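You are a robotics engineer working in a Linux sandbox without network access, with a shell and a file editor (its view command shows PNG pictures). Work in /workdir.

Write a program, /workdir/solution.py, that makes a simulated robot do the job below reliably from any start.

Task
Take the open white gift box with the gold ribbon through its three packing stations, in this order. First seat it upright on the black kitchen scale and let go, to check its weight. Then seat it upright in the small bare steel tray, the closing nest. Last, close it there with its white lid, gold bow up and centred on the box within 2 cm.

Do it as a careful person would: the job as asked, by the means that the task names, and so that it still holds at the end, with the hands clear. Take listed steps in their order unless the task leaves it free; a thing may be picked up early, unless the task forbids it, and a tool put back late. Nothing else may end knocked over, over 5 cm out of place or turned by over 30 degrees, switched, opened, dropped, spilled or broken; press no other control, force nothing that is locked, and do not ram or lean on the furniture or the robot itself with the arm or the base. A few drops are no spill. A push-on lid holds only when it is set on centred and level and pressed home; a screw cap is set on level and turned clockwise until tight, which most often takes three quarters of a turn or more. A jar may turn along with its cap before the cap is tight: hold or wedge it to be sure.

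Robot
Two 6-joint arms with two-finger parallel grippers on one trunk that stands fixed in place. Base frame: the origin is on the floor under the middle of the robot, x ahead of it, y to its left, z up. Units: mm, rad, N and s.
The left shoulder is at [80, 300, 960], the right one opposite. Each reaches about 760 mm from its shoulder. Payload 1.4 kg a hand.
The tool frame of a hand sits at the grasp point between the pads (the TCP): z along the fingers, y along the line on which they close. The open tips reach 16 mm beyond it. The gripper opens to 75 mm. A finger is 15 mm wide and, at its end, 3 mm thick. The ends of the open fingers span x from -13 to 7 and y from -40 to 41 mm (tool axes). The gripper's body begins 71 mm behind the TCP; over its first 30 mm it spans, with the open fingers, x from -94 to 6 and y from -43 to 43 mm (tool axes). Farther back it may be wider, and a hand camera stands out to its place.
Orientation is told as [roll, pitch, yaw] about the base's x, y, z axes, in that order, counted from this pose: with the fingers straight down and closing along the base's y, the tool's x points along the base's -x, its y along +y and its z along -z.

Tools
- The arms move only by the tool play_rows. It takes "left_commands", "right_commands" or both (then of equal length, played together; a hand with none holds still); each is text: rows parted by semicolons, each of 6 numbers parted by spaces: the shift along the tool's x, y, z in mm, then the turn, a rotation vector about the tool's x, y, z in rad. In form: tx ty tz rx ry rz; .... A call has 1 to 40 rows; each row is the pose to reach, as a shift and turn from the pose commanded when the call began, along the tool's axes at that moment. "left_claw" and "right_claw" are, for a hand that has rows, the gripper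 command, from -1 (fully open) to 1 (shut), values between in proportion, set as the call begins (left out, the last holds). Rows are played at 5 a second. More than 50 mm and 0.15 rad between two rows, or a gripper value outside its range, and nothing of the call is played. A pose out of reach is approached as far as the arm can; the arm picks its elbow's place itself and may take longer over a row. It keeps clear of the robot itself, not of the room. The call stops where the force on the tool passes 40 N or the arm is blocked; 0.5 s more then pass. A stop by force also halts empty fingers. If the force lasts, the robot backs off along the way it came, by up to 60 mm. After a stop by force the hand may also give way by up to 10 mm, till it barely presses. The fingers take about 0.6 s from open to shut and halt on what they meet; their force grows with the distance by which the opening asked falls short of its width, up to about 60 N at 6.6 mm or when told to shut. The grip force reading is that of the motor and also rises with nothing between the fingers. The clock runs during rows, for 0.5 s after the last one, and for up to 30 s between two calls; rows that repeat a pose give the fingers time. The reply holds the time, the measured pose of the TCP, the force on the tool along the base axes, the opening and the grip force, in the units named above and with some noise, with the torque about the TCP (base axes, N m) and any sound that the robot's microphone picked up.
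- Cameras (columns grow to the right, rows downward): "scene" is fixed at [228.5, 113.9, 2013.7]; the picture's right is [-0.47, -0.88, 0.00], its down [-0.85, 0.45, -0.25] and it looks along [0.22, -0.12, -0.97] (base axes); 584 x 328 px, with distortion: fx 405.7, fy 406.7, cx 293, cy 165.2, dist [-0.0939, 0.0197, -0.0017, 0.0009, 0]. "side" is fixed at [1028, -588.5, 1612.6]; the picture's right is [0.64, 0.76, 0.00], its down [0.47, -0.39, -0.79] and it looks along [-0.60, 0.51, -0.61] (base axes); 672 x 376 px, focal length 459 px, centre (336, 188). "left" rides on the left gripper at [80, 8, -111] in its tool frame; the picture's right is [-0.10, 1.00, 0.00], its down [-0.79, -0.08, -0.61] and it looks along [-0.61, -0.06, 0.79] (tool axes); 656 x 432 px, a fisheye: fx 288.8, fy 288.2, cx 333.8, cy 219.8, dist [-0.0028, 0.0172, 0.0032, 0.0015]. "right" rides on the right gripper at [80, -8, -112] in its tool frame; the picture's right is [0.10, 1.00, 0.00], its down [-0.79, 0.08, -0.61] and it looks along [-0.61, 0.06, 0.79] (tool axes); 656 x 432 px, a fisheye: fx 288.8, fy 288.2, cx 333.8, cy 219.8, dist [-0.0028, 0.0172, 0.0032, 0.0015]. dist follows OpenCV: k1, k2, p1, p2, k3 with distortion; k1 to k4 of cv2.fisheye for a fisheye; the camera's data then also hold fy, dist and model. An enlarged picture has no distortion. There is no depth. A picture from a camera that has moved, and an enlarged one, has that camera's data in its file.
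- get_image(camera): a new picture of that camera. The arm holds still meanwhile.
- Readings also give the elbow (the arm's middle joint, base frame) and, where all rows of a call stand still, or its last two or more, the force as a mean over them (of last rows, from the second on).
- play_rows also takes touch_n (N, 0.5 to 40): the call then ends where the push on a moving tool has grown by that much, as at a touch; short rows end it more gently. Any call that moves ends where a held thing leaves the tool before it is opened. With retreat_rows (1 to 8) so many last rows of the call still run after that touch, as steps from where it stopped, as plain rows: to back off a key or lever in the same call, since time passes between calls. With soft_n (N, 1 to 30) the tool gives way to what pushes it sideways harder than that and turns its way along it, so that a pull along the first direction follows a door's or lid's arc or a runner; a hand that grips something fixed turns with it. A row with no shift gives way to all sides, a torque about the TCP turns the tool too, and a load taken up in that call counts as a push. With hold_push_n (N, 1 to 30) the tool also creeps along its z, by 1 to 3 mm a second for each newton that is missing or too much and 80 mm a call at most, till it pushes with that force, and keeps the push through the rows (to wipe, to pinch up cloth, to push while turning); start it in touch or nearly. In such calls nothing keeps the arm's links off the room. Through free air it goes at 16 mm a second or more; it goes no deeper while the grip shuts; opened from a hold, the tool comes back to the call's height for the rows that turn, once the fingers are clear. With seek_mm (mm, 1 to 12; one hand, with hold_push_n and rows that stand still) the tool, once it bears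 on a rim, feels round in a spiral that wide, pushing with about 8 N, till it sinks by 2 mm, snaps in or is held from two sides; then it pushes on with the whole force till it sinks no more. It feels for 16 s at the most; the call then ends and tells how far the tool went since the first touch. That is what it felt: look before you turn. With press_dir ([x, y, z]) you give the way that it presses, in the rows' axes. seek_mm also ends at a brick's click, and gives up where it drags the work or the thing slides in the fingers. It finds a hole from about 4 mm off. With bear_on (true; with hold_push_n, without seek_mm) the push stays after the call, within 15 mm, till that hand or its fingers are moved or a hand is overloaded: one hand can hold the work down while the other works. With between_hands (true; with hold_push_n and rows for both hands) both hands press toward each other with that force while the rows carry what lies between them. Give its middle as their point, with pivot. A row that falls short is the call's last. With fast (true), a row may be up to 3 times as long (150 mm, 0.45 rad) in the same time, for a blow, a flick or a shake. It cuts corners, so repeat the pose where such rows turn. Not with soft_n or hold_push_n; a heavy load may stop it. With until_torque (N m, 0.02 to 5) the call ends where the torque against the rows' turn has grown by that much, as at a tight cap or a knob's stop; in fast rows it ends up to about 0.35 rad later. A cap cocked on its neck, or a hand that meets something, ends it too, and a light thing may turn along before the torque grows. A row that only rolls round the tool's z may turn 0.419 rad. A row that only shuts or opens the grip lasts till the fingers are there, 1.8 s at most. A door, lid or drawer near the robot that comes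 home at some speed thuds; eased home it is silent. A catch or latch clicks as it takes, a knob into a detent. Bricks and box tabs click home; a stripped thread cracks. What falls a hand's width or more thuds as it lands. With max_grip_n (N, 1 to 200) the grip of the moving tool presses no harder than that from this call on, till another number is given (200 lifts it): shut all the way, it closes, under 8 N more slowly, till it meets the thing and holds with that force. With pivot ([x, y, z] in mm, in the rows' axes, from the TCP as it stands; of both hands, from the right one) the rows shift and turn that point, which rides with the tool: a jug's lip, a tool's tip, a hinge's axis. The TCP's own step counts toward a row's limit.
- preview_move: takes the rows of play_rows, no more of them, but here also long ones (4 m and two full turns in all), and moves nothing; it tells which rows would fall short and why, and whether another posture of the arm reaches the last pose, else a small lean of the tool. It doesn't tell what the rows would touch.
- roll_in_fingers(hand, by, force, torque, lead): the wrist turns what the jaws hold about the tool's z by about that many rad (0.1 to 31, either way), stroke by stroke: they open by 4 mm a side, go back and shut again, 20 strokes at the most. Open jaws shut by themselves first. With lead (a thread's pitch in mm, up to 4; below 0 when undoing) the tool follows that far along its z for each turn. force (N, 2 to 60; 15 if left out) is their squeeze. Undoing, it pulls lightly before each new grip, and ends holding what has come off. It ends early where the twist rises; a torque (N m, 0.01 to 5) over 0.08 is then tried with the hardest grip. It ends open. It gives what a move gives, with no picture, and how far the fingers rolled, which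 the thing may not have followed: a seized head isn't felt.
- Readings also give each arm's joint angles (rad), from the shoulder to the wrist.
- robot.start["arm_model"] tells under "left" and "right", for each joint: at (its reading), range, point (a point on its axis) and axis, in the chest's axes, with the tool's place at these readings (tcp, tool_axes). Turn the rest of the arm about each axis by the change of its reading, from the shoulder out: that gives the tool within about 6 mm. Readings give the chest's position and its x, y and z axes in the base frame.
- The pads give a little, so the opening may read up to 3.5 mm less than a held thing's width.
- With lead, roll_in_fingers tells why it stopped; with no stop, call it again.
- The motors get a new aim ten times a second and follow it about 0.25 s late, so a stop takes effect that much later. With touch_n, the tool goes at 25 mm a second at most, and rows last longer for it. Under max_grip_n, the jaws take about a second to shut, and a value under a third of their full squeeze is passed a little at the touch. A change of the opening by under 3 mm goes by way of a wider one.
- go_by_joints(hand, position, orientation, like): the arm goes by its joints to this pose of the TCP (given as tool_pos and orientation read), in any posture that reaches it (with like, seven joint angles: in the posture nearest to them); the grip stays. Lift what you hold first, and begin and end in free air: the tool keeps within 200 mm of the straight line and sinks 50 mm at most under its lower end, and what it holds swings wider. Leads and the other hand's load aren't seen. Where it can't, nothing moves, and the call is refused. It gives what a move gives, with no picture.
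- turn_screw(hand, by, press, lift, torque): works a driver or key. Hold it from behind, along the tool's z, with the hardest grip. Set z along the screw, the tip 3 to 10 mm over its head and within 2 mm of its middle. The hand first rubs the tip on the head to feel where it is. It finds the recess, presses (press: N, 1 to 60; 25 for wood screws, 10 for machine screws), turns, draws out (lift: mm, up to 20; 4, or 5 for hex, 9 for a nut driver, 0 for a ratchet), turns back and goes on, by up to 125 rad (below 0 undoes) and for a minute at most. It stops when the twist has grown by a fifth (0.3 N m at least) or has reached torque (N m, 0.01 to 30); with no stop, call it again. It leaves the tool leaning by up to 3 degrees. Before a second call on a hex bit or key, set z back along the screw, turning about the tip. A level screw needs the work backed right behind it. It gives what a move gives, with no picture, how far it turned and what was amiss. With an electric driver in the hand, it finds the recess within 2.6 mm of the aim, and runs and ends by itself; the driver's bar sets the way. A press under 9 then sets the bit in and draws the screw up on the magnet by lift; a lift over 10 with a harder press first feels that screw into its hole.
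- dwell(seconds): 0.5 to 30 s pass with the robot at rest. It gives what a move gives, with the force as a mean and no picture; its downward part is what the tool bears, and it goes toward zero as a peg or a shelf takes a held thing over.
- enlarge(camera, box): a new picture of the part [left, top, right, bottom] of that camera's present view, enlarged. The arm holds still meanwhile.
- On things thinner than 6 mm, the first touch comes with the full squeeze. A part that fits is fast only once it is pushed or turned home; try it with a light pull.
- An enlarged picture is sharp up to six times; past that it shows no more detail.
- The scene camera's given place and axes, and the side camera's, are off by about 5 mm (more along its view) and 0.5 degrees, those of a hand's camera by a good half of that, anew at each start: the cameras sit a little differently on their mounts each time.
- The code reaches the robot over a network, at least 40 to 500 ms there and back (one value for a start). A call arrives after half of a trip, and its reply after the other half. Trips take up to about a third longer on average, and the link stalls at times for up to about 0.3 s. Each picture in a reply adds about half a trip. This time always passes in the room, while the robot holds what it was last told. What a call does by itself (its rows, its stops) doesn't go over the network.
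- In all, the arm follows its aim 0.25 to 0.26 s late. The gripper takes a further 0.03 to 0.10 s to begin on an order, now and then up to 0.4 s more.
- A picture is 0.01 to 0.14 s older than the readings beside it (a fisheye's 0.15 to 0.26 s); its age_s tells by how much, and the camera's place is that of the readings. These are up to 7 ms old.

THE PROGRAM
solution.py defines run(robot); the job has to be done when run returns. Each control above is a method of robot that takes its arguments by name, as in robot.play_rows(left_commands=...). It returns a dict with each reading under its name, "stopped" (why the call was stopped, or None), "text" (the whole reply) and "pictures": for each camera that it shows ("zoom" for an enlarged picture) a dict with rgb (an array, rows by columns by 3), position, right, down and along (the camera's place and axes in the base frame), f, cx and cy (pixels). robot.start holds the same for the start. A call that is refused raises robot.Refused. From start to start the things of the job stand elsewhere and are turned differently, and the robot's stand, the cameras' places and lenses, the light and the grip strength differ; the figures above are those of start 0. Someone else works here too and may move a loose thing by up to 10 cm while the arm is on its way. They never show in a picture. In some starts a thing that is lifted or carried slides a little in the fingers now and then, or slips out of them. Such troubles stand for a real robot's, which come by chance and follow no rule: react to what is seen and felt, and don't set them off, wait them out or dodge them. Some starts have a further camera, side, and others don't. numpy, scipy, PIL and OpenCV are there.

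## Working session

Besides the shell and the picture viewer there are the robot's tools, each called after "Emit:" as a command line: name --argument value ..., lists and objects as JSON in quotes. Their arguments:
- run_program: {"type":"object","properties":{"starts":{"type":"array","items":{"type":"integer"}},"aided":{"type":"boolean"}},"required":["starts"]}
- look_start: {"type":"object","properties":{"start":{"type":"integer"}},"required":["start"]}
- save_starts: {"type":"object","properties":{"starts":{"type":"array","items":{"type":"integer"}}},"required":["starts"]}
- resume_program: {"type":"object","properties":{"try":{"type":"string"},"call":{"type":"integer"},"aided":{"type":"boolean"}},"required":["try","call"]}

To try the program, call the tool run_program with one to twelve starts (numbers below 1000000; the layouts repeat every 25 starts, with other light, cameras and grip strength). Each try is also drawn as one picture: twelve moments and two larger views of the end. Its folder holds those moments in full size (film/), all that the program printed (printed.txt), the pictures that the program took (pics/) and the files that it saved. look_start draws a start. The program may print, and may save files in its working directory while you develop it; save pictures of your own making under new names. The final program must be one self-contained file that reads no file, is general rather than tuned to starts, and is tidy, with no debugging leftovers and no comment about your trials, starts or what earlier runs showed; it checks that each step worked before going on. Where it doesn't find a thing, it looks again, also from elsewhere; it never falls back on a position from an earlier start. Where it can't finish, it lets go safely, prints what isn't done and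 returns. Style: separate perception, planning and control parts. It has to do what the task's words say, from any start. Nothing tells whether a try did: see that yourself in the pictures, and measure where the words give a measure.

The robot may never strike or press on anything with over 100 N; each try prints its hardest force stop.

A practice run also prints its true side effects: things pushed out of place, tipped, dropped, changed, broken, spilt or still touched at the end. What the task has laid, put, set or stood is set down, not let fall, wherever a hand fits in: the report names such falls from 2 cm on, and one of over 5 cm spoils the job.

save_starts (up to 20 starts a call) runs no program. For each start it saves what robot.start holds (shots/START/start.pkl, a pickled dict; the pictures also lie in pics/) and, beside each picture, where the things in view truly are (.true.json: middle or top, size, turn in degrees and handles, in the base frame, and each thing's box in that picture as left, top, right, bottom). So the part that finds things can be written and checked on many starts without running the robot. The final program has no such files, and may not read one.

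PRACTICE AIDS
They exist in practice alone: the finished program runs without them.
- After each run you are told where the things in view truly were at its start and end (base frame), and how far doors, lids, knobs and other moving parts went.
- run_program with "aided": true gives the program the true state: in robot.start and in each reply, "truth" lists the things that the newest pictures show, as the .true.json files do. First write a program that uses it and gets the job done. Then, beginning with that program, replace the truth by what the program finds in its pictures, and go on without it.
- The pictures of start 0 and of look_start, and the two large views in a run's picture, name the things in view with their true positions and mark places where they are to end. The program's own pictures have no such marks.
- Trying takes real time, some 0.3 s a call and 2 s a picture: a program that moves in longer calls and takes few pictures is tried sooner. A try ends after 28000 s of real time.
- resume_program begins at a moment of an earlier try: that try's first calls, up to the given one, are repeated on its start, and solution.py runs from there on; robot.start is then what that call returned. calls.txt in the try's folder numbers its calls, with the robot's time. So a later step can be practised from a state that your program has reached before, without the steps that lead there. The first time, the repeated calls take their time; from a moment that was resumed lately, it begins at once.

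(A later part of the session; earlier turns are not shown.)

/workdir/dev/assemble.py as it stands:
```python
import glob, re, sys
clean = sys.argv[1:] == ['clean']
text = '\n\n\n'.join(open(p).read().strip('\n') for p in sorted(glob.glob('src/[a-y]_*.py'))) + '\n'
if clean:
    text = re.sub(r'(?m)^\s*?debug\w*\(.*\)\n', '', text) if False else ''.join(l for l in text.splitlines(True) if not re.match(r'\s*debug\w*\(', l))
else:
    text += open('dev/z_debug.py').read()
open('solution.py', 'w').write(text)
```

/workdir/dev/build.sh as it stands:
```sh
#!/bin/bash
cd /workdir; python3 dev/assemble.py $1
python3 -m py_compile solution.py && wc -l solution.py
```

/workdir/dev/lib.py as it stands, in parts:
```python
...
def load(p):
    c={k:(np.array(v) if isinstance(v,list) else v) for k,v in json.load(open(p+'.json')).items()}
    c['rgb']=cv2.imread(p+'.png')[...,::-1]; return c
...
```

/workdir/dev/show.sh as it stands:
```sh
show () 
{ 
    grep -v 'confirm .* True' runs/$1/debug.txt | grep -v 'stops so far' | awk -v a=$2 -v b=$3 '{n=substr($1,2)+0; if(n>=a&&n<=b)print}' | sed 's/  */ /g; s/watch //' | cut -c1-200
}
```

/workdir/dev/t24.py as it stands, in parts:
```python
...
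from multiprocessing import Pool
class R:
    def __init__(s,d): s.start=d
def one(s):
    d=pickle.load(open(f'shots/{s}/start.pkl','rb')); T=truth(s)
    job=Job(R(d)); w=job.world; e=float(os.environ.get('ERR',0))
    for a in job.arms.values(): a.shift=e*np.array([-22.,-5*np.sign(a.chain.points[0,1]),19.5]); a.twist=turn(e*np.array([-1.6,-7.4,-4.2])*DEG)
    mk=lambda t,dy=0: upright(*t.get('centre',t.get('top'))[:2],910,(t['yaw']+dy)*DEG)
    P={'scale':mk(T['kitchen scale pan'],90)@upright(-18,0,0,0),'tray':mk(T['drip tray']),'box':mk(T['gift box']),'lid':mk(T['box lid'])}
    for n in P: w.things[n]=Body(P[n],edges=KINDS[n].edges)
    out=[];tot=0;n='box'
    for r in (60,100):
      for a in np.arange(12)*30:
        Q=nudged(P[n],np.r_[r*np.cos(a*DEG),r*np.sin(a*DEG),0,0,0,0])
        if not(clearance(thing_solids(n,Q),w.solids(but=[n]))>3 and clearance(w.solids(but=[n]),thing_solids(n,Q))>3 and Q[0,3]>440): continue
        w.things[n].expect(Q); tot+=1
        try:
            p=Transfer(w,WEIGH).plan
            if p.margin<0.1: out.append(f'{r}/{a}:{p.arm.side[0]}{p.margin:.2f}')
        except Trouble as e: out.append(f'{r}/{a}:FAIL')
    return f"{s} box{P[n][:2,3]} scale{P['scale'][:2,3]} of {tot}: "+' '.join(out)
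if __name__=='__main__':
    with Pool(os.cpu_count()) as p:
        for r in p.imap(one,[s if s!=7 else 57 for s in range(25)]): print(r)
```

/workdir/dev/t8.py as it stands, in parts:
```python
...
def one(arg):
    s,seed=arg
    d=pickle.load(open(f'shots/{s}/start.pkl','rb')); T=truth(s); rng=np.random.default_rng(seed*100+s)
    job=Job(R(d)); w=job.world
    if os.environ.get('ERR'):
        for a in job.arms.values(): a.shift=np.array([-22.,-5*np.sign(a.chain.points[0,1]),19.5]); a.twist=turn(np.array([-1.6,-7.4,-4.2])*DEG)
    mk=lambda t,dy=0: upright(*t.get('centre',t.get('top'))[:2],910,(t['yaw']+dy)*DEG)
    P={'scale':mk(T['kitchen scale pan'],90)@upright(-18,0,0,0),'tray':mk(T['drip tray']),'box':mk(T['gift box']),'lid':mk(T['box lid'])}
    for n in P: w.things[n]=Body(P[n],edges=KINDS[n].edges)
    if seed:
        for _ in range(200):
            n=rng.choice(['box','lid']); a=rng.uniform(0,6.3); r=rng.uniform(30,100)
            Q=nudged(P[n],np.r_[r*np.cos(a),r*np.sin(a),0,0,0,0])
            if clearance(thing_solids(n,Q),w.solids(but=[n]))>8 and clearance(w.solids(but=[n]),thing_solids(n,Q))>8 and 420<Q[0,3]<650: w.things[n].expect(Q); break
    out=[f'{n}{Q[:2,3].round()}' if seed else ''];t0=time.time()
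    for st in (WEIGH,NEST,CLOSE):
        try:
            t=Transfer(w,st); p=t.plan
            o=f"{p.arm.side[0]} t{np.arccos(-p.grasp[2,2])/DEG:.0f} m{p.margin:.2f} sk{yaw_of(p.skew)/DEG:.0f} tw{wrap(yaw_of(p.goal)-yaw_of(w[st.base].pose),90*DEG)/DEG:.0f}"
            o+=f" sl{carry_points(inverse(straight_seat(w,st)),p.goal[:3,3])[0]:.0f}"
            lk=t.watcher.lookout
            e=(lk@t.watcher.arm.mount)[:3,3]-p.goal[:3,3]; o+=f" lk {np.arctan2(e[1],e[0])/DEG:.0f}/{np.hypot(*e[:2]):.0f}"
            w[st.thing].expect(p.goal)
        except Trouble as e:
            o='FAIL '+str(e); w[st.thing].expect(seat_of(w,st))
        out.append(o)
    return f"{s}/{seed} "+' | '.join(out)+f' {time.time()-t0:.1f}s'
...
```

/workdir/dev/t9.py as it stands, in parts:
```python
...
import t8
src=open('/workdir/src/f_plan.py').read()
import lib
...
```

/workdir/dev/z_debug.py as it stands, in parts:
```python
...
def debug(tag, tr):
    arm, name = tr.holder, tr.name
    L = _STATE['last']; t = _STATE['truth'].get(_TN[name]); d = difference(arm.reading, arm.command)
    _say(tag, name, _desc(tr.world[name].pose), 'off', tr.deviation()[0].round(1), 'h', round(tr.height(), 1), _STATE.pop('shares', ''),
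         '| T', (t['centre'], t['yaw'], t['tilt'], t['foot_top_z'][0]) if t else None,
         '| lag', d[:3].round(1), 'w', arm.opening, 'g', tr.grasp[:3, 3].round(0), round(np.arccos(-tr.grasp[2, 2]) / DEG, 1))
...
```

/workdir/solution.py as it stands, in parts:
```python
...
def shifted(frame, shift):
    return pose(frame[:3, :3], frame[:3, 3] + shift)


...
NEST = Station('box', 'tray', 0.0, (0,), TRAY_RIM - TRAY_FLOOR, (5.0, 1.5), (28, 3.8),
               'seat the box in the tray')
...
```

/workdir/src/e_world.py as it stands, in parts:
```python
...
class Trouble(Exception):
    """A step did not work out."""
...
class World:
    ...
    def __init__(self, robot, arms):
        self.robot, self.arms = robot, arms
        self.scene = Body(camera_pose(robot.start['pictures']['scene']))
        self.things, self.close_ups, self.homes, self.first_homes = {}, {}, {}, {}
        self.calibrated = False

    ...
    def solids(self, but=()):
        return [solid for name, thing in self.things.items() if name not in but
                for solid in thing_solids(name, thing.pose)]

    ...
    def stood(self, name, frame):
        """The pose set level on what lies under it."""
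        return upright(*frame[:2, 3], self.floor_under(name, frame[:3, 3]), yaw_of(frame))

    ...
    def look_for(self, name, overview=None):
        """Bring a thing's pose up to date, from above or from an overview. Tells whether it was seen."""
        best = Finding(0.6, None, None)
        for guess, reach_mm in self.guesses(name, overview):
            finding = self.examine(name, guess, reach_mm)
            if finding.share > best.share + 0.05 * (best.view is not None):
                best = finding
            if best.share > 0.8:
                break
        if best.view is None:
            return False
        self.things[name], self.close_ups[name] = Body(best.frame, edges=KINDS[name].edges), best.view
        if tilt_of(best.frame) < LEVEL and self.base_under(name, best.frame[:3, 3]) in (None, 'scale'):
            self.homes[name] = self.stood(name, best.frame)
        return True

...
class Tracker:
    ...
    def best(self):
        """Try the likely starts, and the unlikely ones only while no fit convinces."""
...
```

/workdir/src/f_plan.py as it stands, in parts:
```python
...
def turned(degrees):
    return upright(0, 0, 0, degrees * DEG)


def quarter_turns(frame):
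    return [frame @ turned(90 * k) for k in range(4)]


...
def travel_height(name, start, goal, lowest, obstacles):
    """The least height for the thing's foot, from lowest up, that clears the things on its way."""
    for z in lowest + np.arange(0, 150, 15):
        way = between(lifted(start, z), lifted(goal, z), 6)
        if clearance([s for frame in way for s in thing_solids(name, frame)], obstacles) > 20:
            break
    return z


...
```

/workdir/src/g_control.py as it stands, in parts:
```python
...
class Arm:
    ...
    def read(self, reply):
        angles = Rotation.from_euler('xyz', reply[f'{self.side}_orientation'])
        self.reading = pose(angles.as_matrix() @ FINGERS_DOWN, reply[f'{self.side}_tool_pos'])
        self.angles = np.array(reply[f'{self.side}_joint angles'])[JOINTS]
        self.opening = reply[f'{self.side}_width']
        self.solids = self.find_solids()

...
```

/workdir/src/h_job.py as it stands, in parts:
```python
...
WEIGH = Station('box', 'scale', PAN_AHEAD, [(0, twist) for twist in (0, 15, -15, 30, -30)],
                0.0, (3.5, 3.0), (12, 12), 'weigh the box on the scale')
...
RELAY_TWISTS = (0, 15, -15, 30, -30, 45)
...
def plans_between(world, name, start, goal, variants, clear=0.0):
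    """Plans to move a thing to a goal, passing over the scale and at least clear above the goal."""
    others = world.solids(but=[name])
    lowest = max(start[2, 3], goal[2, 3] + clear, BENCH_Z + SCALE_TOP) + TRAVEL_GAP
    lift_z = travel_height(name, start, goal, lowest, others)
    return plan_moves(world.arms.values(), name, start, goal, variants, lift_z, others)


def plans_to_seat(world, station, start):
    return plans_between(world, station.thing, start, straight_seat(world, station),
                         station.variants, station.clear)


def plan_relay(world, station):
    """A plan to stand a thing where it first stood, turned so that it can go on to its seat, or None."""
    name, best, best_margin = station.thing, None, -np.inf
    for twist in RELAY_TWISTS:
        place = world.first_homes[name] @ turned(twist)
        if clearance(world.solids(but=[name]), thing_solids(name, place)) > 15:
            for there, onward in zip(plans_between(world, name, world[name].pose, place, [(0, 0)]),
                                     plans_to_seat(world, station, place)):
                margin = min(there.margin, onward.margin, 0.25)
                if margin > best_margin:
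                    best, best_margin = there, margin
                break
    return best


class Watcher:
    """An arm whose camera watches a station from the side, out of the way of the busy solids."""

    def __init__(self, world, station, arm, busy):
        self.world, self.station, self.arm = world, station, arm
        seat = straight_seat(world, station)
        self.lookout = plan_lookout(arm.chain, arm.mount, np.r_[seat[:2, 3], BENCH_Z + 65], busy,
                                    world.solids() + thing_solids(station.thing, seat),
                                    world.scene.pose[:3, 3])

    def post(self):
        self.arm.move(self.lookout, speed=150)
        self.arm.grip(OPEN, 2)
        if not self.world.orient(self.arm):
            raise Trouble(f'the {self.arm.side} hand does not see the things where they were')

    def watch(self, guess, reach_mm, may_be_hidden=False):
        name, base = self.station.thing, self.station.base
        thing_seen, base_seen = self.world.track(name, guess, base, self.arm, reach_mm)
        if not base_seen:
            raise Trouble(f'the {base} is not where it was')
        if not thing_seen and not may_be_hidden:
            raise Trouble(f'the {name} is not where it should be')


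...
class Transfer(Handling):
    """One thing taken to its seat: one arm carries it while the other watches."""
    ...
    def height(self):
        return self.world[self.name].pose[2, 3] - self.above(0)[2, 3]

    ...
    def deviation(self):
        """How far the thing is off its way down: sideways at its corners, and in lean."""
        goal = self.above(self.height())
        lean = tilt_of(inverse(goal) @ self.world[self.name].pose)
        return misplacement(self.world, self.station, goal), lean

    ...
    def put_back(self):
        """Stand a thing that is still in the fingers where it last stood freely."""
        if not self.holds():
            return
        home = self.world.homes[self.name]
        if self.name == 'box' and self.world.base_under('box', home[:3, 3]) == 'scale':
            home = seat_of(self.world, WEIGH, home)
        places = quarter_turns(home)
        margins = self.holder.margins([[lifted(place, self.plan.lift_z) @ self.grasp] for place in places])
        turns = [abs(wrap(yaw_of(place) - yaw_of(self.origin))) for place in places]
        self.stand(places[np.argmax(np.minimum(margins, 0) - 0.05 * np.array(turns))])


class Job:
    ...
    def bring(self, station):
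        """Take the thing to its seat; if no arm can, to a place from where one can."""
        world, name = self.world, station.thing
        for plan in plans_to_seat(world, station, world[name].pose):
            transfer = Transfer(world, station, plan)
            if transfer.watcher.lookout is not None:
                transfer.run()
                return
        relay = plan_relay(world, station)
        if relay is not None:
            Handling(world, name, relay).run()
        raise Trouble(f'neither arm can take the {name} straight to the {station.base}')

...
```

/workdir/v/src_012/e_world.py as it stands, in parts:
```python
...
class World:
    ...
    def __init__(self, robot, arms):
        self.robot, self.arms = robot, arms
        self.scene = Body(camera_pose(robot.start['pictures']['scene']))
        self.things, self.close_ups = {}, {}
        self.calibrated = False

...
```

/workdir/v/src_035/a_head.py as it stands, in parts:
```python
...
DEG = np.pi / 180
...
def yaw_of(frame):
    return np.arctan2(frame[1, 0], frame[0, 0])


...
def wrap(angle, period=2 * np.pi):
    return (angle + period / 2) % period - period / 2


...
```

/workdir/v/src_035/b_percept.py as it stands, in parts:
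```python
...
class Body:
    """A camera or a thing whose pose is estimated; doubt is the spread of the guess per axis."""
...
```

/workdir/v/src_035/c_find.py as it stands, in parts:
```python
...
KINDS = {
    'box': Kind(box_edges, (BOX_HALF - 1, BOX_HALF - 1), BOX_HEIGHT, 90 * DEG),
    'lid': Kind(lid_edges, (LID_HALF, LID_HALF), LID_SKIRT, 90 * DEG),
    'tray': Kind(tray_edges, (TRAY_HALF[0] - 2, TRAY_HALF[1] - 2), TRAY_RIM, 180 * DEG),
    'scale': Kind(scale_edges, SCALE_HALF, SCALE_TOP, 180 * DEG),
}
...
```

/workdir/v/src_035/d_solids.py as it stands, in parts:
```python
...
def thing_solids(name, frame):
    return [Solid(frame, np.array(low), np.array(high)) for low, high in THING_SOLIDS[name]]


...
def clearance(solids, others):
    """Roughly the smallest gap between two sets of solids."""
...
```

```bash
cd /workdir; python3 - <<'E'
s=open('src/e_world.py').read()
s=s.replace("self.things, self.close_ups, self.homes, self.first_homes = {}, {}, {}, {}","self.things, self.close_ups = {}, {}\n        self.homes = {name: [] for name in KINDS}  # the places where each thing has stood freely")
s=s.replace("self.homes[name] = self.stood(name, best.frame)","self.homes[name].append(self.stood(name, best.frame))")
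open('src/e_world.py','w').write(s)
s=open('src/h_job.py').read()
s=s.replace("home = self.world.homes[self.name]","home = self.world.homes[self.name][-1]")
a=s.index("    name, best, best_margin = station.thing"); b=s.index("class Watcher:")
s=s[:a]+'''    name, options = station.thing, []
    for place in [world.homes[name][0] @ turned(twist) for twist in RELAY_TWISTS]:
        there = plans_between(world, name, world[name].pose, place, [(0, 0)])
        onward = plans_to_seat(world, station, place)
        if there and onward and clearance(world.solids(but=[name]), thing_solids(name, place)) > 15:
            options.append((min(there[0].margin, onward[0].margin, 0.25), there[0]))
    return max(options, key=lambda option: option[0])[1] if options else None


'''+s[b:]
s=s.replace("""        for plan in plans_to_seat(world, station, world[name].pose):
            transfer""","""        plans = plans_to_seat(world, station, world[name].pose)
        for plan in plans:
            transfer""")
s=s.replace("relay = plan_relay(world, station)\n","relay = None if plans else plan_relay(world, station)\n")
open('src/h_job.py','w').write(s)
s=open('src/f_plan.py').read()
s=s.replace("""    for z in lowest + np.arange(0, 150, 15):
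        way""","""    goal = min(quarter_turns(goal), key=lambda frame: abs(wrap(yaw_of(frame) - yaw_of(start))))
    for z in lowest + np.arange(0, 150, 15):
        way""")
open('src/f_plan.py','w').write(s)
s=open('dev/z_debug.py').read()
s=s.replace("'off', tr.deviation()[0].round(1), 'h', round(tr.height(), 1),","*(('off', tr.deviation()[0].round(1), 'h', round(tr.height(), 1)) if hasattr(tr, 'station') else ('relay',)),")
open('dev/z_debug.py','w').write(s)
for f in ('dev/t8.py','dev/t24.py'):
    s=open(f).read()
    s=s.replace("class R:","""def Tr(w,st):
    for plan in plans_to_seat(w,st,w[st.thing].pose):
        t=Transfer(w,st,plan)
        if t.watcher.lookout is not None: return t
    raise Trouble('no plan')
class R:""").replace("t=Transfer(w,st);","t=Tr(w,st);").replace("Transfer(w,WEIGH).plan","Tr(w,WEIGH).plan")
    s=s.replace("    for n in P: w.things[n]=Body(P[n],edges=KINDS[n].edges)\n","    for n in P: w.things[n]=Body(P[n],edges=KINDS[n].edges); w.homes[n].append(P[n])\n")
    s=s.replace("""        except Trouble as e: out.append(f'{r}/{a}:FAIL')""","""        except Trouble as e:
            t0=time.time(); p=plan_relay(w,WEIGH)
            out.append(f'{r}/{a}:FAIL' if p is None else f'{r}/{a}:relay {p.arm.side[0]}{p.margin:.2f} tw{wrap(yaw_of(p.goal)-yaw_of(P[n]),90*DEG)/DEG:.0f} then {plans_to_seat(w,WEIGH,p.goal)[0].margin:.2f} {time.time()-t0:.0f}s;')""")
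    s=s.replace("[s if s!=7 else 57 for s in range(25)]","[int(a) for a in sys.argv[1:]] or [s if s!=7 else 57 for s in range(25)]")
    open(f,'w').write(s)
E
dev/build.sh; ERR=0.5 python3 dev/t24.py 14 9 8 21; python3 dev/t8.py 0 | cut -c1-200 | head -16
```

```text
1908 solution.py
14 box[524. 152.] scale[610. -50.] of 13: 60/0:relay l0.57 tw15 then 0.07 6s; 60/30:relay l0.49 tw15 then 0.07 6s; 60/60:relay l0.69 tw15 then 0.07 6s; 60/90:relay l0.77 tw15 then 0.07 6s; 60/120:r-0.17 60/150:r0.08 100/0:relay l0.42 tw15 then 0.07 5s; 100/30:relay l0.42 tw15 then 0.07 6s; 100/60:relay l0.55 tw15 then 0.07 6s; 100/90:relay l0.72 tw15 then 0.07 6s; 100/120:relay l0.50 tw15 then 0.07 6s;
9 box[649. 352.] scale[610. 150.] of 14: 60/0:l-0.18 60/30:l-0.14 60/60:l0.04 100/0:FAIL 100/30:FAIL 100/60:l-0.13
8 box[642. 316.] scale[560. 100.] of 17: 60/0:l0.07 100/0:FAIL 100/30:l-0.16 100/330:l-0.18
21 box[642. 352.] scale[560. 100.] of 22: 60/0:l0.06 100/0:FAIL 100/30:l-0.20 100/60:l0.02 100/330:l-0.15
0/0  | l t45 m0.49 sk0 tw0 sl0 lk -120/300 | l t60 m0.36 sk0 tw0 sl0 lk -132/340 | r t45 m0.42 sk0 tw-0 sl0 lk 108/340 1.5s
1/0  | l t45 m0.62 sk0 tw0 sl0 lk -132/340 | l t50 m0.46 sk0 tw-0 sl0 lk -144/390 | r t45 m0.38 sk0 tw-0 sl0 lk 120/390 1.5s
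2/0  | l t45 m0.74 sk0 tw-0 sl0 lk -108/440 | l t45 m0.63 sk0 tw-0 sl0 lk -120/300 | r t55 m0.32 sk12 tw0 sl0 lk 96/340 2.3s
3/0  | l t45 m0.44 sk0 tw0 sl0 lk -132/340 | l t45 m0.48 sk0 tw-0 sl0 lk -120/300 | r t45 m0.39 sk0 tw0 sl-0 lk 108/340 2.1s
4/0  | l t45 m0.83 sk0 tw0 sl0 lk -132/340 | l t50 m0.50 sk0 tw0 sl0 lk -108/300 | r t55 m0.24 sk-22 tw-0 sl0 lk 96/300 1.7s
5/0  | l t45 m0.67 sk0 tw-0 sl0 lk -108/390 | l t45 m0.74 sk0 tw-0 sl0 lk -108/300 | r t45 m0.56 sk0 tw0 sl0 lk 108/340 2.5s
6/0  | l t45 m0.45 sk0 tw0 sl0 lk -120/340 | l t60 m0.43 sk0 tw0 sl-0 lk -120/300 | r t50 m0.39 sk32 tw0 sl0 lk 108/340 2.1s
8/0  | l t50 m0.43 sk0 tw0 sl0 lk -132/340 | l t60 m0.52 sk0 tw0 sl0 lk -120/300 | r t45 m0.38 sk0 tw0 sl0 lk 108/340 1.9s
9/0  | l t60 m0.43 sk0 tw-0 sl0 lk -132/390 | l t60 m0.51 sk0 tw-0 sl0 lk -120/300 | r t55 m0.29 sk12 tw0 sl0 lk 120/390 2.0s
10/0  | l t45 m0.45 sk0 tw0 sl0 lk -120/300 | l t55 m0.45 sk0 tw0 sl0 lk -120/300 | r t55 m0.29 sk32 tw0 sl0 lk 108/340 1.9s
11/0  | l t55 m0.56 sk0 tw-0 sl0 lk -132/340 | l t60 m0.21 sk0 tw0 sl0 lk -120/340 | r t55 m0.25 sk22 tw0 sl0 lk 120/390 1.7s
12/0  | l t50 m0.39 sk0 tw-0 sl0 lk -108/440 | l t55 m0.48 sk0 tw0 sl0 lk -120/340 | r t55 m0.53 sk0 tw-0 sl0 lk 120/340 2.1s
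13/0  | l t45 m0.46 sk0 tw0 sl0 lk -132/340 | l t50 m0.55 sk0 tw-0 sl0 lk -144/390 | r t50 m0.55 sk0 tw0 sl0 lk 120/340 1.6s
14/0  | r t60 m0.10 sk0 tw-15 sl0 lk 120/560 | r t60 m0.37 sk0 tw0 sl0 lk 108/560 | r t55 m0.26 sk-12 tw0 sl0 lk 120/390 1.6s
15/0  | l t45 m0.54 sk0 tw0 sl0 lk -108/440 | l t60 m0.36 sk0 tw0 sl0 lk -120/300 | r t45 m0.45 sk32 tw-0 sl0 lk 108/340 1.8s
16/0  | l t45 m0.56 sk0 tw0 sl0 lk -132/340 | l t50 m0.48 sk0 tw-0 sl0 lk -132/300 | r t55 m0.30 sk0 tw0 sl0 lk 108/300 1.9s
```

```bash
cd /workdir; cat >> solution.py <<'E'
_pts0 = plans_to_seat; _forced = set()
def plans_to_seat(world, station, start):
    if station.words not in _forced and station is not NEST:
        _forced.add(station.words); world.homes[station.thing][0] = shifted(world.homes[station.thing][0], np.array([10., 50 if station is WEIGH else -40, 0])); return []
    return _pts0(world, station, start)
E
```

```text
(no output)
```

Emit:
run_program --starts '[286,264,3]' --aided true

```text
start 286: the program ran to its end; ended at 276 s after 198 calls; force stops 0; side effects: none; picture: runs/036_start286/film.png
truly, at the start (base frame, mm): gift box middle [565.0, 399.0, 958.0], turned -23.0 degrees; kitchen scale pan top [628.0, 150.0, 928.0], turned -90.0 degrees; drip tray top [587.0, -68.0, 912.0], turned -177.0 degrees; box lid middle [604.0, -253.0, 936.0], turned -52.0 degrees; kitchen scale tare button middle [524.0, 95.0, 929.0], slid to -0.0 (shut 0.0, open 2.0); kitchen scale middle [610.0, 150.0, 919.0], turned -90.0 degrees; label drawer middle [637.0, 180.0, 829.0], slid to 0.0 (shut 0.0, open 300.0); drip tray middle [587.0, -65.0, 915.0], turned -177.0 degrees; tool drawer middle [637.0, -580.0, 829.0], slid to 0.0 (shut 0.0, open 300.0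)
truly, at the end (base frame, mm): gift box middle [578.0, -65.0, 962.0], turned 2.0 degrees; kitchen scale pan top [628.0, 150.0, 928.0], turned -90.0 degrees; drip tray top [587.0, -68.0, 912.0], turned -177.0 degrees; box lid middle [578.0, -66.0, 1011.0], turned 3.0 degrees
truly, parts that move: kitchen scale tare button slides from 0 (shut) to 2 (open) mm: -0 at the start, -0 to -0 on the way, -0 at the end; label drawer slides from 0 (shut) to 300 (open) mm: 0 at the start, 0 to 0 on the way, 0 at the end; tool drawer slides from 0 (shut) to 300 (open) mm: 0 at the start, 0 to 0 on the way, 0 at the end; thermometer key slides from 0 (shut) to 2 (open) mm: -0 at the start, -0 to -0 on the way, -0 at the end; dial turns from 0 (shut) to 355 (open) degrees: 0 at the start, 0 to 0 on the way, 0 at the end
Trouble: the left hand does not see the box where it was.
Trouble: neither arm can take the lid straight to the box.

start 264: the program ran to its end; ended at 291 s after 197 calls; force stops 0; side effects: none; picture: runs/036_start264/film.png
truly, at the start (base frame, mm): gift box middle [524.0, 152.0, 958.0], turned -44.0 degrees; kitchen scale pan top [628.0, -50.0, 928.0], turned -90.0 degrees; drip tray top [563.0, -274.0, 912.0], turned -12.0 degrees; box lid middle [565.0, -485.0, 936.0], turned 16.0 degrees; drip tray middle [562.0, -277.0, 915.0], turned -12.0 degrees; kitchen scale tare button middle [524.0, -105.0, 929.0], slid to -0.0 (shut 0.0, open 2.0); probe thermometer middle [750.0, 460.0, 917.0], turned -90.0 degrees; kitchen scale middle [610.0, -50.0, 919.0], turned -90.0 degrees; label drawer middle [637.0, -20.0, 829.0], slid to 0.0 (shut 0.0, open 300.0); wick drawer middle [637.0, 670.0, 829.0], slid to 0.0 (shut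 0.0, open 300.0)
truly, at the end (base frame, mm): gift box middle [573.0, -278.0, 962.0], turned -13.0 degrees; kitchen scale pan top [628.0, -50.0, 928.0], turned -90.0 degrees; drip tray top [563.0, -273.0, 912.0], turned -13.0 degrees; box lid middle [573.0, -278.0, 1011.0], turned -14.0 degrees; drip tray middle [562.0, -276.0, 915.0], turned -13.0 degrees
truly, parts that move: kitchen scale tare button slides from 0 (shut) to 2 (open) mm: -0 at the start, -0 to -0 on the way, -0 at the end; label drawer slides from 0 (shut) to 300 (open) mm: 0 at the start, 0 to 0 on the way, 0 at the end; wick drawer slides from 0 (shut) to 300 (open) mm: 0 at the start, 0 to 0 on the way, 0 at the end; thermometer key slides from 0 (shut) to 2 (open) mm: -0 at the start, -0 to -0 on the way, -0 at the end; tool drawer slides from 0 (shut) to 300 (open) mm: 0 at the start, 0 to 0 on the way, 0 at the end
Trouble: neither arm can take the box straight to the scale.
Trouble: neither arm can take the lid straight to the box.

start 3: the program ran to its end; ended at 344 s after 214 calls; force stops 0; side effects: none; picture: runs/036_start3/film.png
truly, at the start (base frame, mm): gift box middle [591.0, 359.0, 958.0], turned 148.0 degrees; kitchen scale pan top [578.0, 150.0, 928.0], turned -90.0 degrees; drip tray top [486.0, -52.0, 912.0], turned 175.0 degrees; box lid middle [493.0, -267.0, 936.0], turned -143.0 degrees; kitchen scale tare button middle [474.0, 95.0, 929.0], slid to -0.0 (shut 0.0, open 2.0); drip tray middle [486.0, -49.0, 915.0], turned 175.0 degrees; kitchen scale middle [560.0, 150.0, 919.0], turned -90.0 degrees; label drawer middle [587.0, 180.0, 829.0], slid to 0.0 (shut 0.0, open 300.0); tool drawer middle [587.0, -580.0, 829.0], slid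 to 0.0 (shut 0.0, open 300.0)
truly, at the end (base frame, mm): gift box middle [489.0, -48.0, 962.0], turned 85.0 degrees; kitchen scale pan top [578.0, 150.0, 928.0], turned -90.0 degrees; drip tray top [486.0, -52.0, 912.0], turned 175.0 degrees; box lid middle [490.0, -49.0, 1011.0], turned 175.0 degrees; kitchen scale tare button middle [474.0, 95.0, 929.0], slid to -0.0 (shut 0.0, open 2.0)
truly, parts that move: kitchen scale tare button slides from 0 (shut) to 2 (open) mm: -0 at the start, -0 to -0 on the way, -0 at the end; label drawer slides from 0 (shut) to 300 (open) mm: 0 at the start, 0 to 0 on the way, 0 at the end; tool drawer slides from 0 (shut) to 300 (open) mm: 0 at the start, 0 to 0 on the way, 0 at the end; thermometer key slides from 0 (shut) to 2 (open) mm: -0 at the start, -0 to -0 on the way, -0 at the end; dial turns from 0 (shut) to 355 (open) degrees: 0 at the start, 0 to 0 on the way, 0 at the end; wick drawer slides from 0 (shut) to 300 (open) mm: 0 at the start, 0 to 0 on the way, 0 at the end
Trouble: neither arm can take the box straight to the scale.
Trouble: neither arm can take the lid straight to the box.
```

```bash
cd /workdir; . dev/show.sh; for r in 036_start286 036_start264 036_start3; do echo $r; grep -E "relay|TROUBLE|done|STOP" runs/$r/debug.txt | sed 's/  */ /g' | cut -c1-190; done; python3 - <<'E'
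import pickle, numpy as np
for run in ('036_start286','036_start264','036_start3'):
    C=pickle.load(open(f'runs/{run}/calls.pkl','rb'))
    last=None
    # true foot height of the held thing at the first truth after each release
    for i,(n,name,k,r) in enumerate(C):
        if name=='play_rows' and (k.get('left_claw')==-0.3 or k.get('right_claw')==-0.3):
            print(run,n,'release', [round(x,1) for x in r['left_contact_force']], r['text'].count('thud'))
    P=pickle.load(open(f'runs/{run}/plays.pkl','rb'))
    print(run, [(p[0],p[1][0],float(round(p[4][2],2))) for p in P if p[4][2]<0.6])
E
```

```text
036_start286
[23] TROUBLE the left hand does not see the box where it was 
[73] done box [631.4 145.9 927.9] y90.6 l[ 0. -0.2] off [5.2 0.7] h -0.1 [0.98 0.98 0.97 0.98]x0 | T ([634.0, 150.0, 976.0], 0.0, 0, 928.0) | lag [-1.3 1.8 -3.2] w 75.0 g [-53. -3. 80.] 59.4
[131] done box [574.9 -69.8 913.2] y93.1 l[ 0.3 -0.3] off [2.4 0.7] h -0.8 [1. 0.97 0.88 1. ]x0 | T ([575.0, -67.0, 962.0], 3.0, 0, 914.0) | lag [-2.5 1. -0.4] w 75.0 g [72. 0. 81.] 61.4
[145] at grasp lid [ 603.8 -256.3 910. ] y128.2 l[0. 0.] relay | T ([604.0, -253.0, 936.0], -52.0, 0, 910.0) | lag [-3.7 1.8 1.9] w 75.0 g [ 5. 1. 45.] 50.0
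[146] gripped lid [ 603.8 -256.3 910. ] y128.2 l[0. 0.] relay | T ([606.0, -251.0, 936.0], -37.0, 0, 910.0) | lag [0.1 1.6 3.9] w 15.8 g [ 6. -0. 46.] 50.1
[158] TROUBLE neither arm can take the lid straight to the box 
[197] done lid [577.6 -69. 986.5] y-177.1 l[-0.7 0.1] off [0.8 1.3] h 1.5 [0.96 0.83 0. 0.94]x0 | T ([578.0, -66.0, 1011.0], 3.0, 0, 985.0) | lag [ 1.8 0.5 -1.3] w 75.0 g [ 3. 0. 45.] 55.6
036_start264
[25] at grasp box [527. 145.3 910. ] y46.3 l[-0. -0.] relay | T ([524.0, 152.0, 958.0], -44.0, 0, 910.0) | lag [0. 0.7 4. ] w 75.0 g [-64. 0. 67.] 45.0
[26] gripped box [527. 145.3 910. ] y46.3 l[-0. -0.] relay | T ([524.0, 152.0, 958.0], -43.0, 0, 910.0) | lag [0.7 0.8 2.3] w 2.3 g [-64. -0. 66.] 45.1
[40] TROUBLE neither arm can take the box straight to the scale 
[88] done box [626.7 -53.7 928.4] y89.8 l[-0. -0.3] off [4. 2.4] h 0.4 [0.99 0.97 1. 0.89]x0 | T ([626.0, -47.0, 976.0], 0.0, 0, 928.0) | lag [ 2.1 -1.7 -1.9] w 75.0 g [ 72. -12. 76.] 57.8
[129] done box [ 566.6 -280.9 915.3] y77.2 l[-0.1 -0. ] off [3.7 1.7] h 1.3 [0.98 0.89 0.86 0.94]x0 | T ([567.0, -277.0, 962.0], -12.0, 0, 914.0) | lag [ 1.5 -1.2 -4.5] w 75.0 g [-59. -2. 77
[144] at grasp lid [ 564.6 -489.6 910. ] y15.4 l[-0. 0.] relay | T ([565.0, -485.0, 936.0], 16.0, 0, 910.0) | lag [-0. -3. 6.1] w 75.0 g [-5. -1. 44.] 55.0
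[145] gripped lid [ 564.6 -489.6 910. ] y15.4 l[-0. 0.] relay | T ([565.0, -484.0, 936.0], 16.0, 0, 910.0) | lag [-0.4 -2.6 3.8] w 16.7 g [-4. -1. 44.] 55.2
[155] TROUBLE neither arm can take the lid straight to the box 
[196] done lid [ 572.8 -283.3 987.4] y-14.4 l[-0.7 -0.5] off [1.5 1.2] h 2.4 [0.74 0.95 0.88 0.64]x0 | T ([573.0, -278.0, 1011.0], -14.0, 0, 985.0) | lag [ 0.4 -0.4 -1.5] w 74.7 g [-3. -5. 3
036_start3
[36] at grasp box [588.4 352.4 910. ] y58.3 l[0. 0.] relay | T ([591.0, 359.0, 958.0], 148.0, 0, 910.0) | lag [-1.1 1. 4.1] w 74.9 g [-64. 0. 67.] 45.0
[37] gripped box [588.4 352.4 910. ] y58.3 l[0. 0.] relay | T ([592.0, 361.0, 959.0], 148.0, 0, 910.0) | lag [0.1 0.6 2.5] w 2.6 g [-64. 0. 66.] 44.9
[46] TROUBLE neither arm can take the box straight to the scale 
[96] done box [578.5 145.2 926.9] y-0.1 l[ 0.2 -0.2] off [2.2 0.7] h -1.1 [0.98 0.98 0.82 0.98]x0 | T ([580.0, 150.0, 976.0], 90.0, 0, 928.0) | lag [1.3 1.3 0.9] w 74.9 g [ 2. 59. 66.] 48.8
[144] done box [485.2 -54.2 913.1] y-5.0 l[-0. -0.1] off [0.2 1. ] h -0.9 [0.99 0.96 0.8 0.87]x0 | T ([486.0, -50.0, 962.0], 85.0, 0, 914.0) | lag [ 0.4 -0.3 0.5] w 74.9 g [ 2. 60. 72.] 45.6
[158] at grasp lid [ 492.9 -270.5 910. ] y37.5 l[-0. -0.] relay | T ([493.0, -267.0, 936.0], -143.0, 0, 910.0) | lag [ 0.3 -0.6 6.1] w 74.9 g [-5. -1. 46.] 45.0
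[159] gripped lid [ 492.9 -270.5 910. ] y37.5 l[-0. -0.] relay | T ([492.0, -265.0, 936.0], -143.0, 0, 910.0) | lag [ 0.5 -0.5 6.2] w 16.8 g [-4. 0. 46.] 44.9
[174] TROUBLE neither arm can take the lid straight to the box 
[213] done lid [490. -53.4 987.3] y-4.3 l[-0.7 0. ] off [1. 0.6] h 2.3 [0.9 0.85 0.82 0.87]x0 | T ([490.0, -49.0, 1011.0], 175.0, 0, 985.0) | lag [-0.2 -0.8 -0.3] w 74.6 g [-7. 2. 49.] 53.4
036_start286 68 release [3.9, -0.9, 1.9] 0
036_start286 126 release [3.4, -1.7, 1.0] 0
036_start286 155 release [0.6, -0.4, -0.9] 0
036_start286 193 release [-0.4, -0.6, 0.3] 0
036_start286 []
036_start264 37 release [1.5, -0.9, 1.6] 0
036_start264 83 release [2.5, -1.1, 1.0] 0
036_start264 124 release [-2.3, -0.2, -1.1] 0
036_start264 152 release [0.9, -0.9, -1.8] 0
036_start264 191 release [-1.9, 2.1, -1.6] 0
036_start264 [(64, 'l', 0.58), (67, 'l', 0.47), (70, 'l', 0.31), (73, 'l', 0.46), (76, 'l', 0.35), (79, 'l', 0.47), (82, 'l', 0.46), (83, 'l', 0.44), (84, 'l', 0.51)]
036_start3 43 release [-0.8, -0.1, -0.5] 0
036_start3 91 release [-1.5, 1.8, -0.6] 0
036_start3 139 release [-2.8, 3.2, -1.6] 0
036_start3 171 release [-0.7, -0.5, -1.3] 0
036_start3 209 release [-1.2, 0.7, -1.4] 0
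036_start3 []
```

```bash
cd /workdir; dev/build.sh clean; awk 'length>110{print FILENAME": "FNR": "length}' solution.py; grep -n -i "debug\|truth\|open(\|pickle" solution.py; python3 -m pyflakes solution.py 2>/dev/null | head; python3 - <<'E'
import ast,re,collections
src=open('/workdir/solution.py').read(); t=ast.parse(src)
names=collections.Counter(re.findall(r'[A-Za-z_]\w*',src))
defs=[n.name for n in ast.walk(t) if isinstance(n,(ast.FunctionDef,ast.ClassDef))]
defs+=[x.id for n in t.body if isinstance(n,ast.Assign) for tg in n.targets for x in ast.walk(tg) if isinstance(x,ast.Name)]
print([d for d in defs if names[d]<2])
E
sed -n '/^# =* the job/,/^class Watcher/p' solution.py; sed -n '/^class Transfer/,/def align/p' solution.py
```

```text
1795 solution.py
['__getitem__']
# ================================================================ the job

# ahead: the seat's offset along the base's x; variants: the slides and twists that the thing may
# have on it; clear: the height above the seat at which the thing clears the base's top; aim and fair:
# the misplacement (along and across the base) allowed before lowering and at the end.
Station = namedtuple('Station', 'thing base ahead variants clear aim fair words')
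WEIGH = Station('box', 'scale', PAN_AHEAD, [(0, twist) for twist in (0, 15, -15, 30, -30)],
                0.0, (3.5, 3.0), (12, 12), 'weigh the box on the scale')
NEST = Station('box', 'tray', 0.0, [(slide, 0) for slide in (0, 7, -7, 14, -14)],
               TRAY_RIM - TRAY_FLOOR, (5.0, 1.5), (14, 3.8), 'seat the box in the tray')
CLOSE = Station('lid', 'box', 0.0, [(0, 0)],
                LID_OVERLAP + 2 * LID_HALF * HOOK_LEAN, (1.6, 1.6), (7, 7), 'close the box with its lid')

HELD_OPENING = {'box': (1.2, 6.0), 'lid': (6.0, 40.0)}
GRIP_FORCE = 40
TRAVEL_GAP, HOVER_GAP = 34.0, 8.0
HOOKS = ((1, 1), (1, 1), (0.6, 0.6), (1, -1), (-1, 1), (0.75, 0.75))
RELAY_TWISTS = (0, 15, -15, 30, -30, 45)
MOST_TROUBLES = 12


def straight_seat(world, station):
    return world[station.base].pose @ upright(station.ahead, 0, SUPPORTS[station.thing][station.base], 0)


def seat_of(world, station, like=None):
    """The thing's seated pose on its base: the allowed one nearest to like, or to its own pose."""
    like = world[station.thing].pose if like is None else like
    seats = [seat for variant in station.variants
             for seat in seat_poses(straight_seat(world, station), variant)]
    return min(seats, key=lambda seat: BOX_HALF * abs(wrap(yaw_of(seat) - yaw_of(like)))
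               + np.linalg.norm(seat[:2, 3] - like[:2, 3]))


def misplacement(world, station, goal):
    """How far the corners of the thing's foot lie off the goal, along and across the base."""
    corners = [BOX_HALF * (SIDES[k] + SIDES[k - 1]) for k in range(4)]
    off = carry_points(world[station.thing].pose, corners) - carry_points(goal, corners)
    return np.abs(off @ world[station.base].pose[:3, :2]).max(axis=0)


def is_seated(world, station, most_tilt=LEVEL, leeway=0):
    frame, seat = world[station.thing].pose, seat_of(world, station)
    return np.all(misplacement(world, station, seat) - leeway < station.fair) \
        and frame[2, 3] - seat[2, 3] < 7 and tilt_of(frame) < most_tilt


def plans_between(world, name, start, goal, variants, clear=0.0):
    """Plans to move a thing to a goal, passing over the scale and at least clear above the goal."""
    others = world.solids(but=[name])
    lowest = max(start[2, 3], goal[2, 3] + clear, BENCH_Z + SCALE_TOP) + TRAVEL_GAP
    lift_z = travel_height(name, start, goal, lowest, others)
    return plan_moves(world.arms.values(), name, start, goal, variants, lift_z, others)


def plans_to_seat(world, station, start):
    return plans_between(world, station.thing, start, straight_seat(world, station),
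                         station.variants, station.clear)


def plan_relay(world, station):
    """A plan to stand a thing where it first stood, turned so that it can go on to its seat, or None."""
    name, options = station.thing, []
    for place in [world.homes[name][0] @ turned(twist) for twist in RELAY_TWISTS]:
        there = plans_between(world, name, world[name].pose, place, [(0, 0)])
        onward = plans_to_seat(world, station, place)
        if there and onward and clearance(world.solids(but=[name]), thing_solids(name, place)) > 15:
            options.append((min(there[0].margin, onward[0].margin, 0.25), there[0]))
    return max(options, key=lambda option: option[0])[1] if options else None


class Watcher:
class Transfer(Handling):
    """One thing taken to its seat: one arm carries it while the other watches."""

    def __init__(self, world, station, plan):
        super().__init__(world, station.thing, plan)
        self.station, self.corner = station, plan.corner
        other_arm = next(arm for arm in world.arms.values() if arm is not self.holder)
        self.watcher = Watcher(world, station, other_arm, self.swept_solids())
        self.easing = Easing(self.holder, difference(self.above(station.clear + 1),
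                                                     self.above(station.clear))[:3])

    def run(self):
        try:
            self.watcher.post()
            self.pick()
            self.carry()
            self.set_down()
        except Trouble:
            self.put_back()
            raise
        finally:
            self.let_go()
        self.watcher.watch(self.world[self.name].pose, 8)
        if not is_seated(self.world, self.station):
            raise Trouble(f'the {self.name} does not sit right on the {self.station.base}')

    def above(self, height):
        return over_seat(seat_of(self.world, self.station, self.plan.goal), self.corner, height)

    def height(self):
        return self.world[self.name].pose[2, 3] - self.above(0)[2, 3]

    def entry(self):
        return self.above(self.plan.lift_z - self.above(0)[2, 3])

    def swept_solids(self):
        chain = self.holder.chain
        tools = self.way(self.origin, self.entry()) + [backed(self.origin @ self.grasp, 110, 25)]
        return [solid for tool, angles in zip(tools, chain.solve(tools)[0])
                for solid in hand_solids(tool) + chain.link_solids(angles)]

    def deviation(self):
        """How far the thing is off its way down: sideways at its corners, and in lean."""
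        goal = self.above(self.height())
        lean = tilt_of(inverse(goal) @ self.world[self.name].pose)
        return misplacement(self.world, self.station, goal), lean

    def watch_held(self, reach_mm, may_be_hidden=False):
        """See where the held thing is, and from that how it now sits in the fingers."""
        self.check_grip()
        self.watcher.watch(self.held_pose(), reach_mm, may_be_hidden)
        self.grasp = inverse(self.world[self.name].pose) @ self.holder.tool

    def carry(self):
        """Lift the thing, see how it hangs, and take it to a place high over its seat."""
        self.holder.rise(self.plan.lift_z - self.origin[2, 3] + 100 * np.sin(tilt_of(self.origin)))
        self.watch_held(14, may_be_hidden=True)
        if self.station is CLOSE and not is_seated(self.world, NEST, leeway=1.5):
            raise Trouble('the box is no longer seated in the tray')
        self.check_reach(self.held_pose())
        self.holder.hoist(*self.way(self.held_pose(), self.entry()), speed=80)
        self.check_grip()
        self.easing.go(self.holder.steadied(self.above(self.station.clear + TRAVEL_GAP - 10) @ self.grasp))
        self.watch_held(14)

    def align(self):
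```

```bash
cd /workdir; cp solution.py v/solution_037.py; rm -rf v/src_037; cp -r src v/src_037
```

```text
(no output)
```

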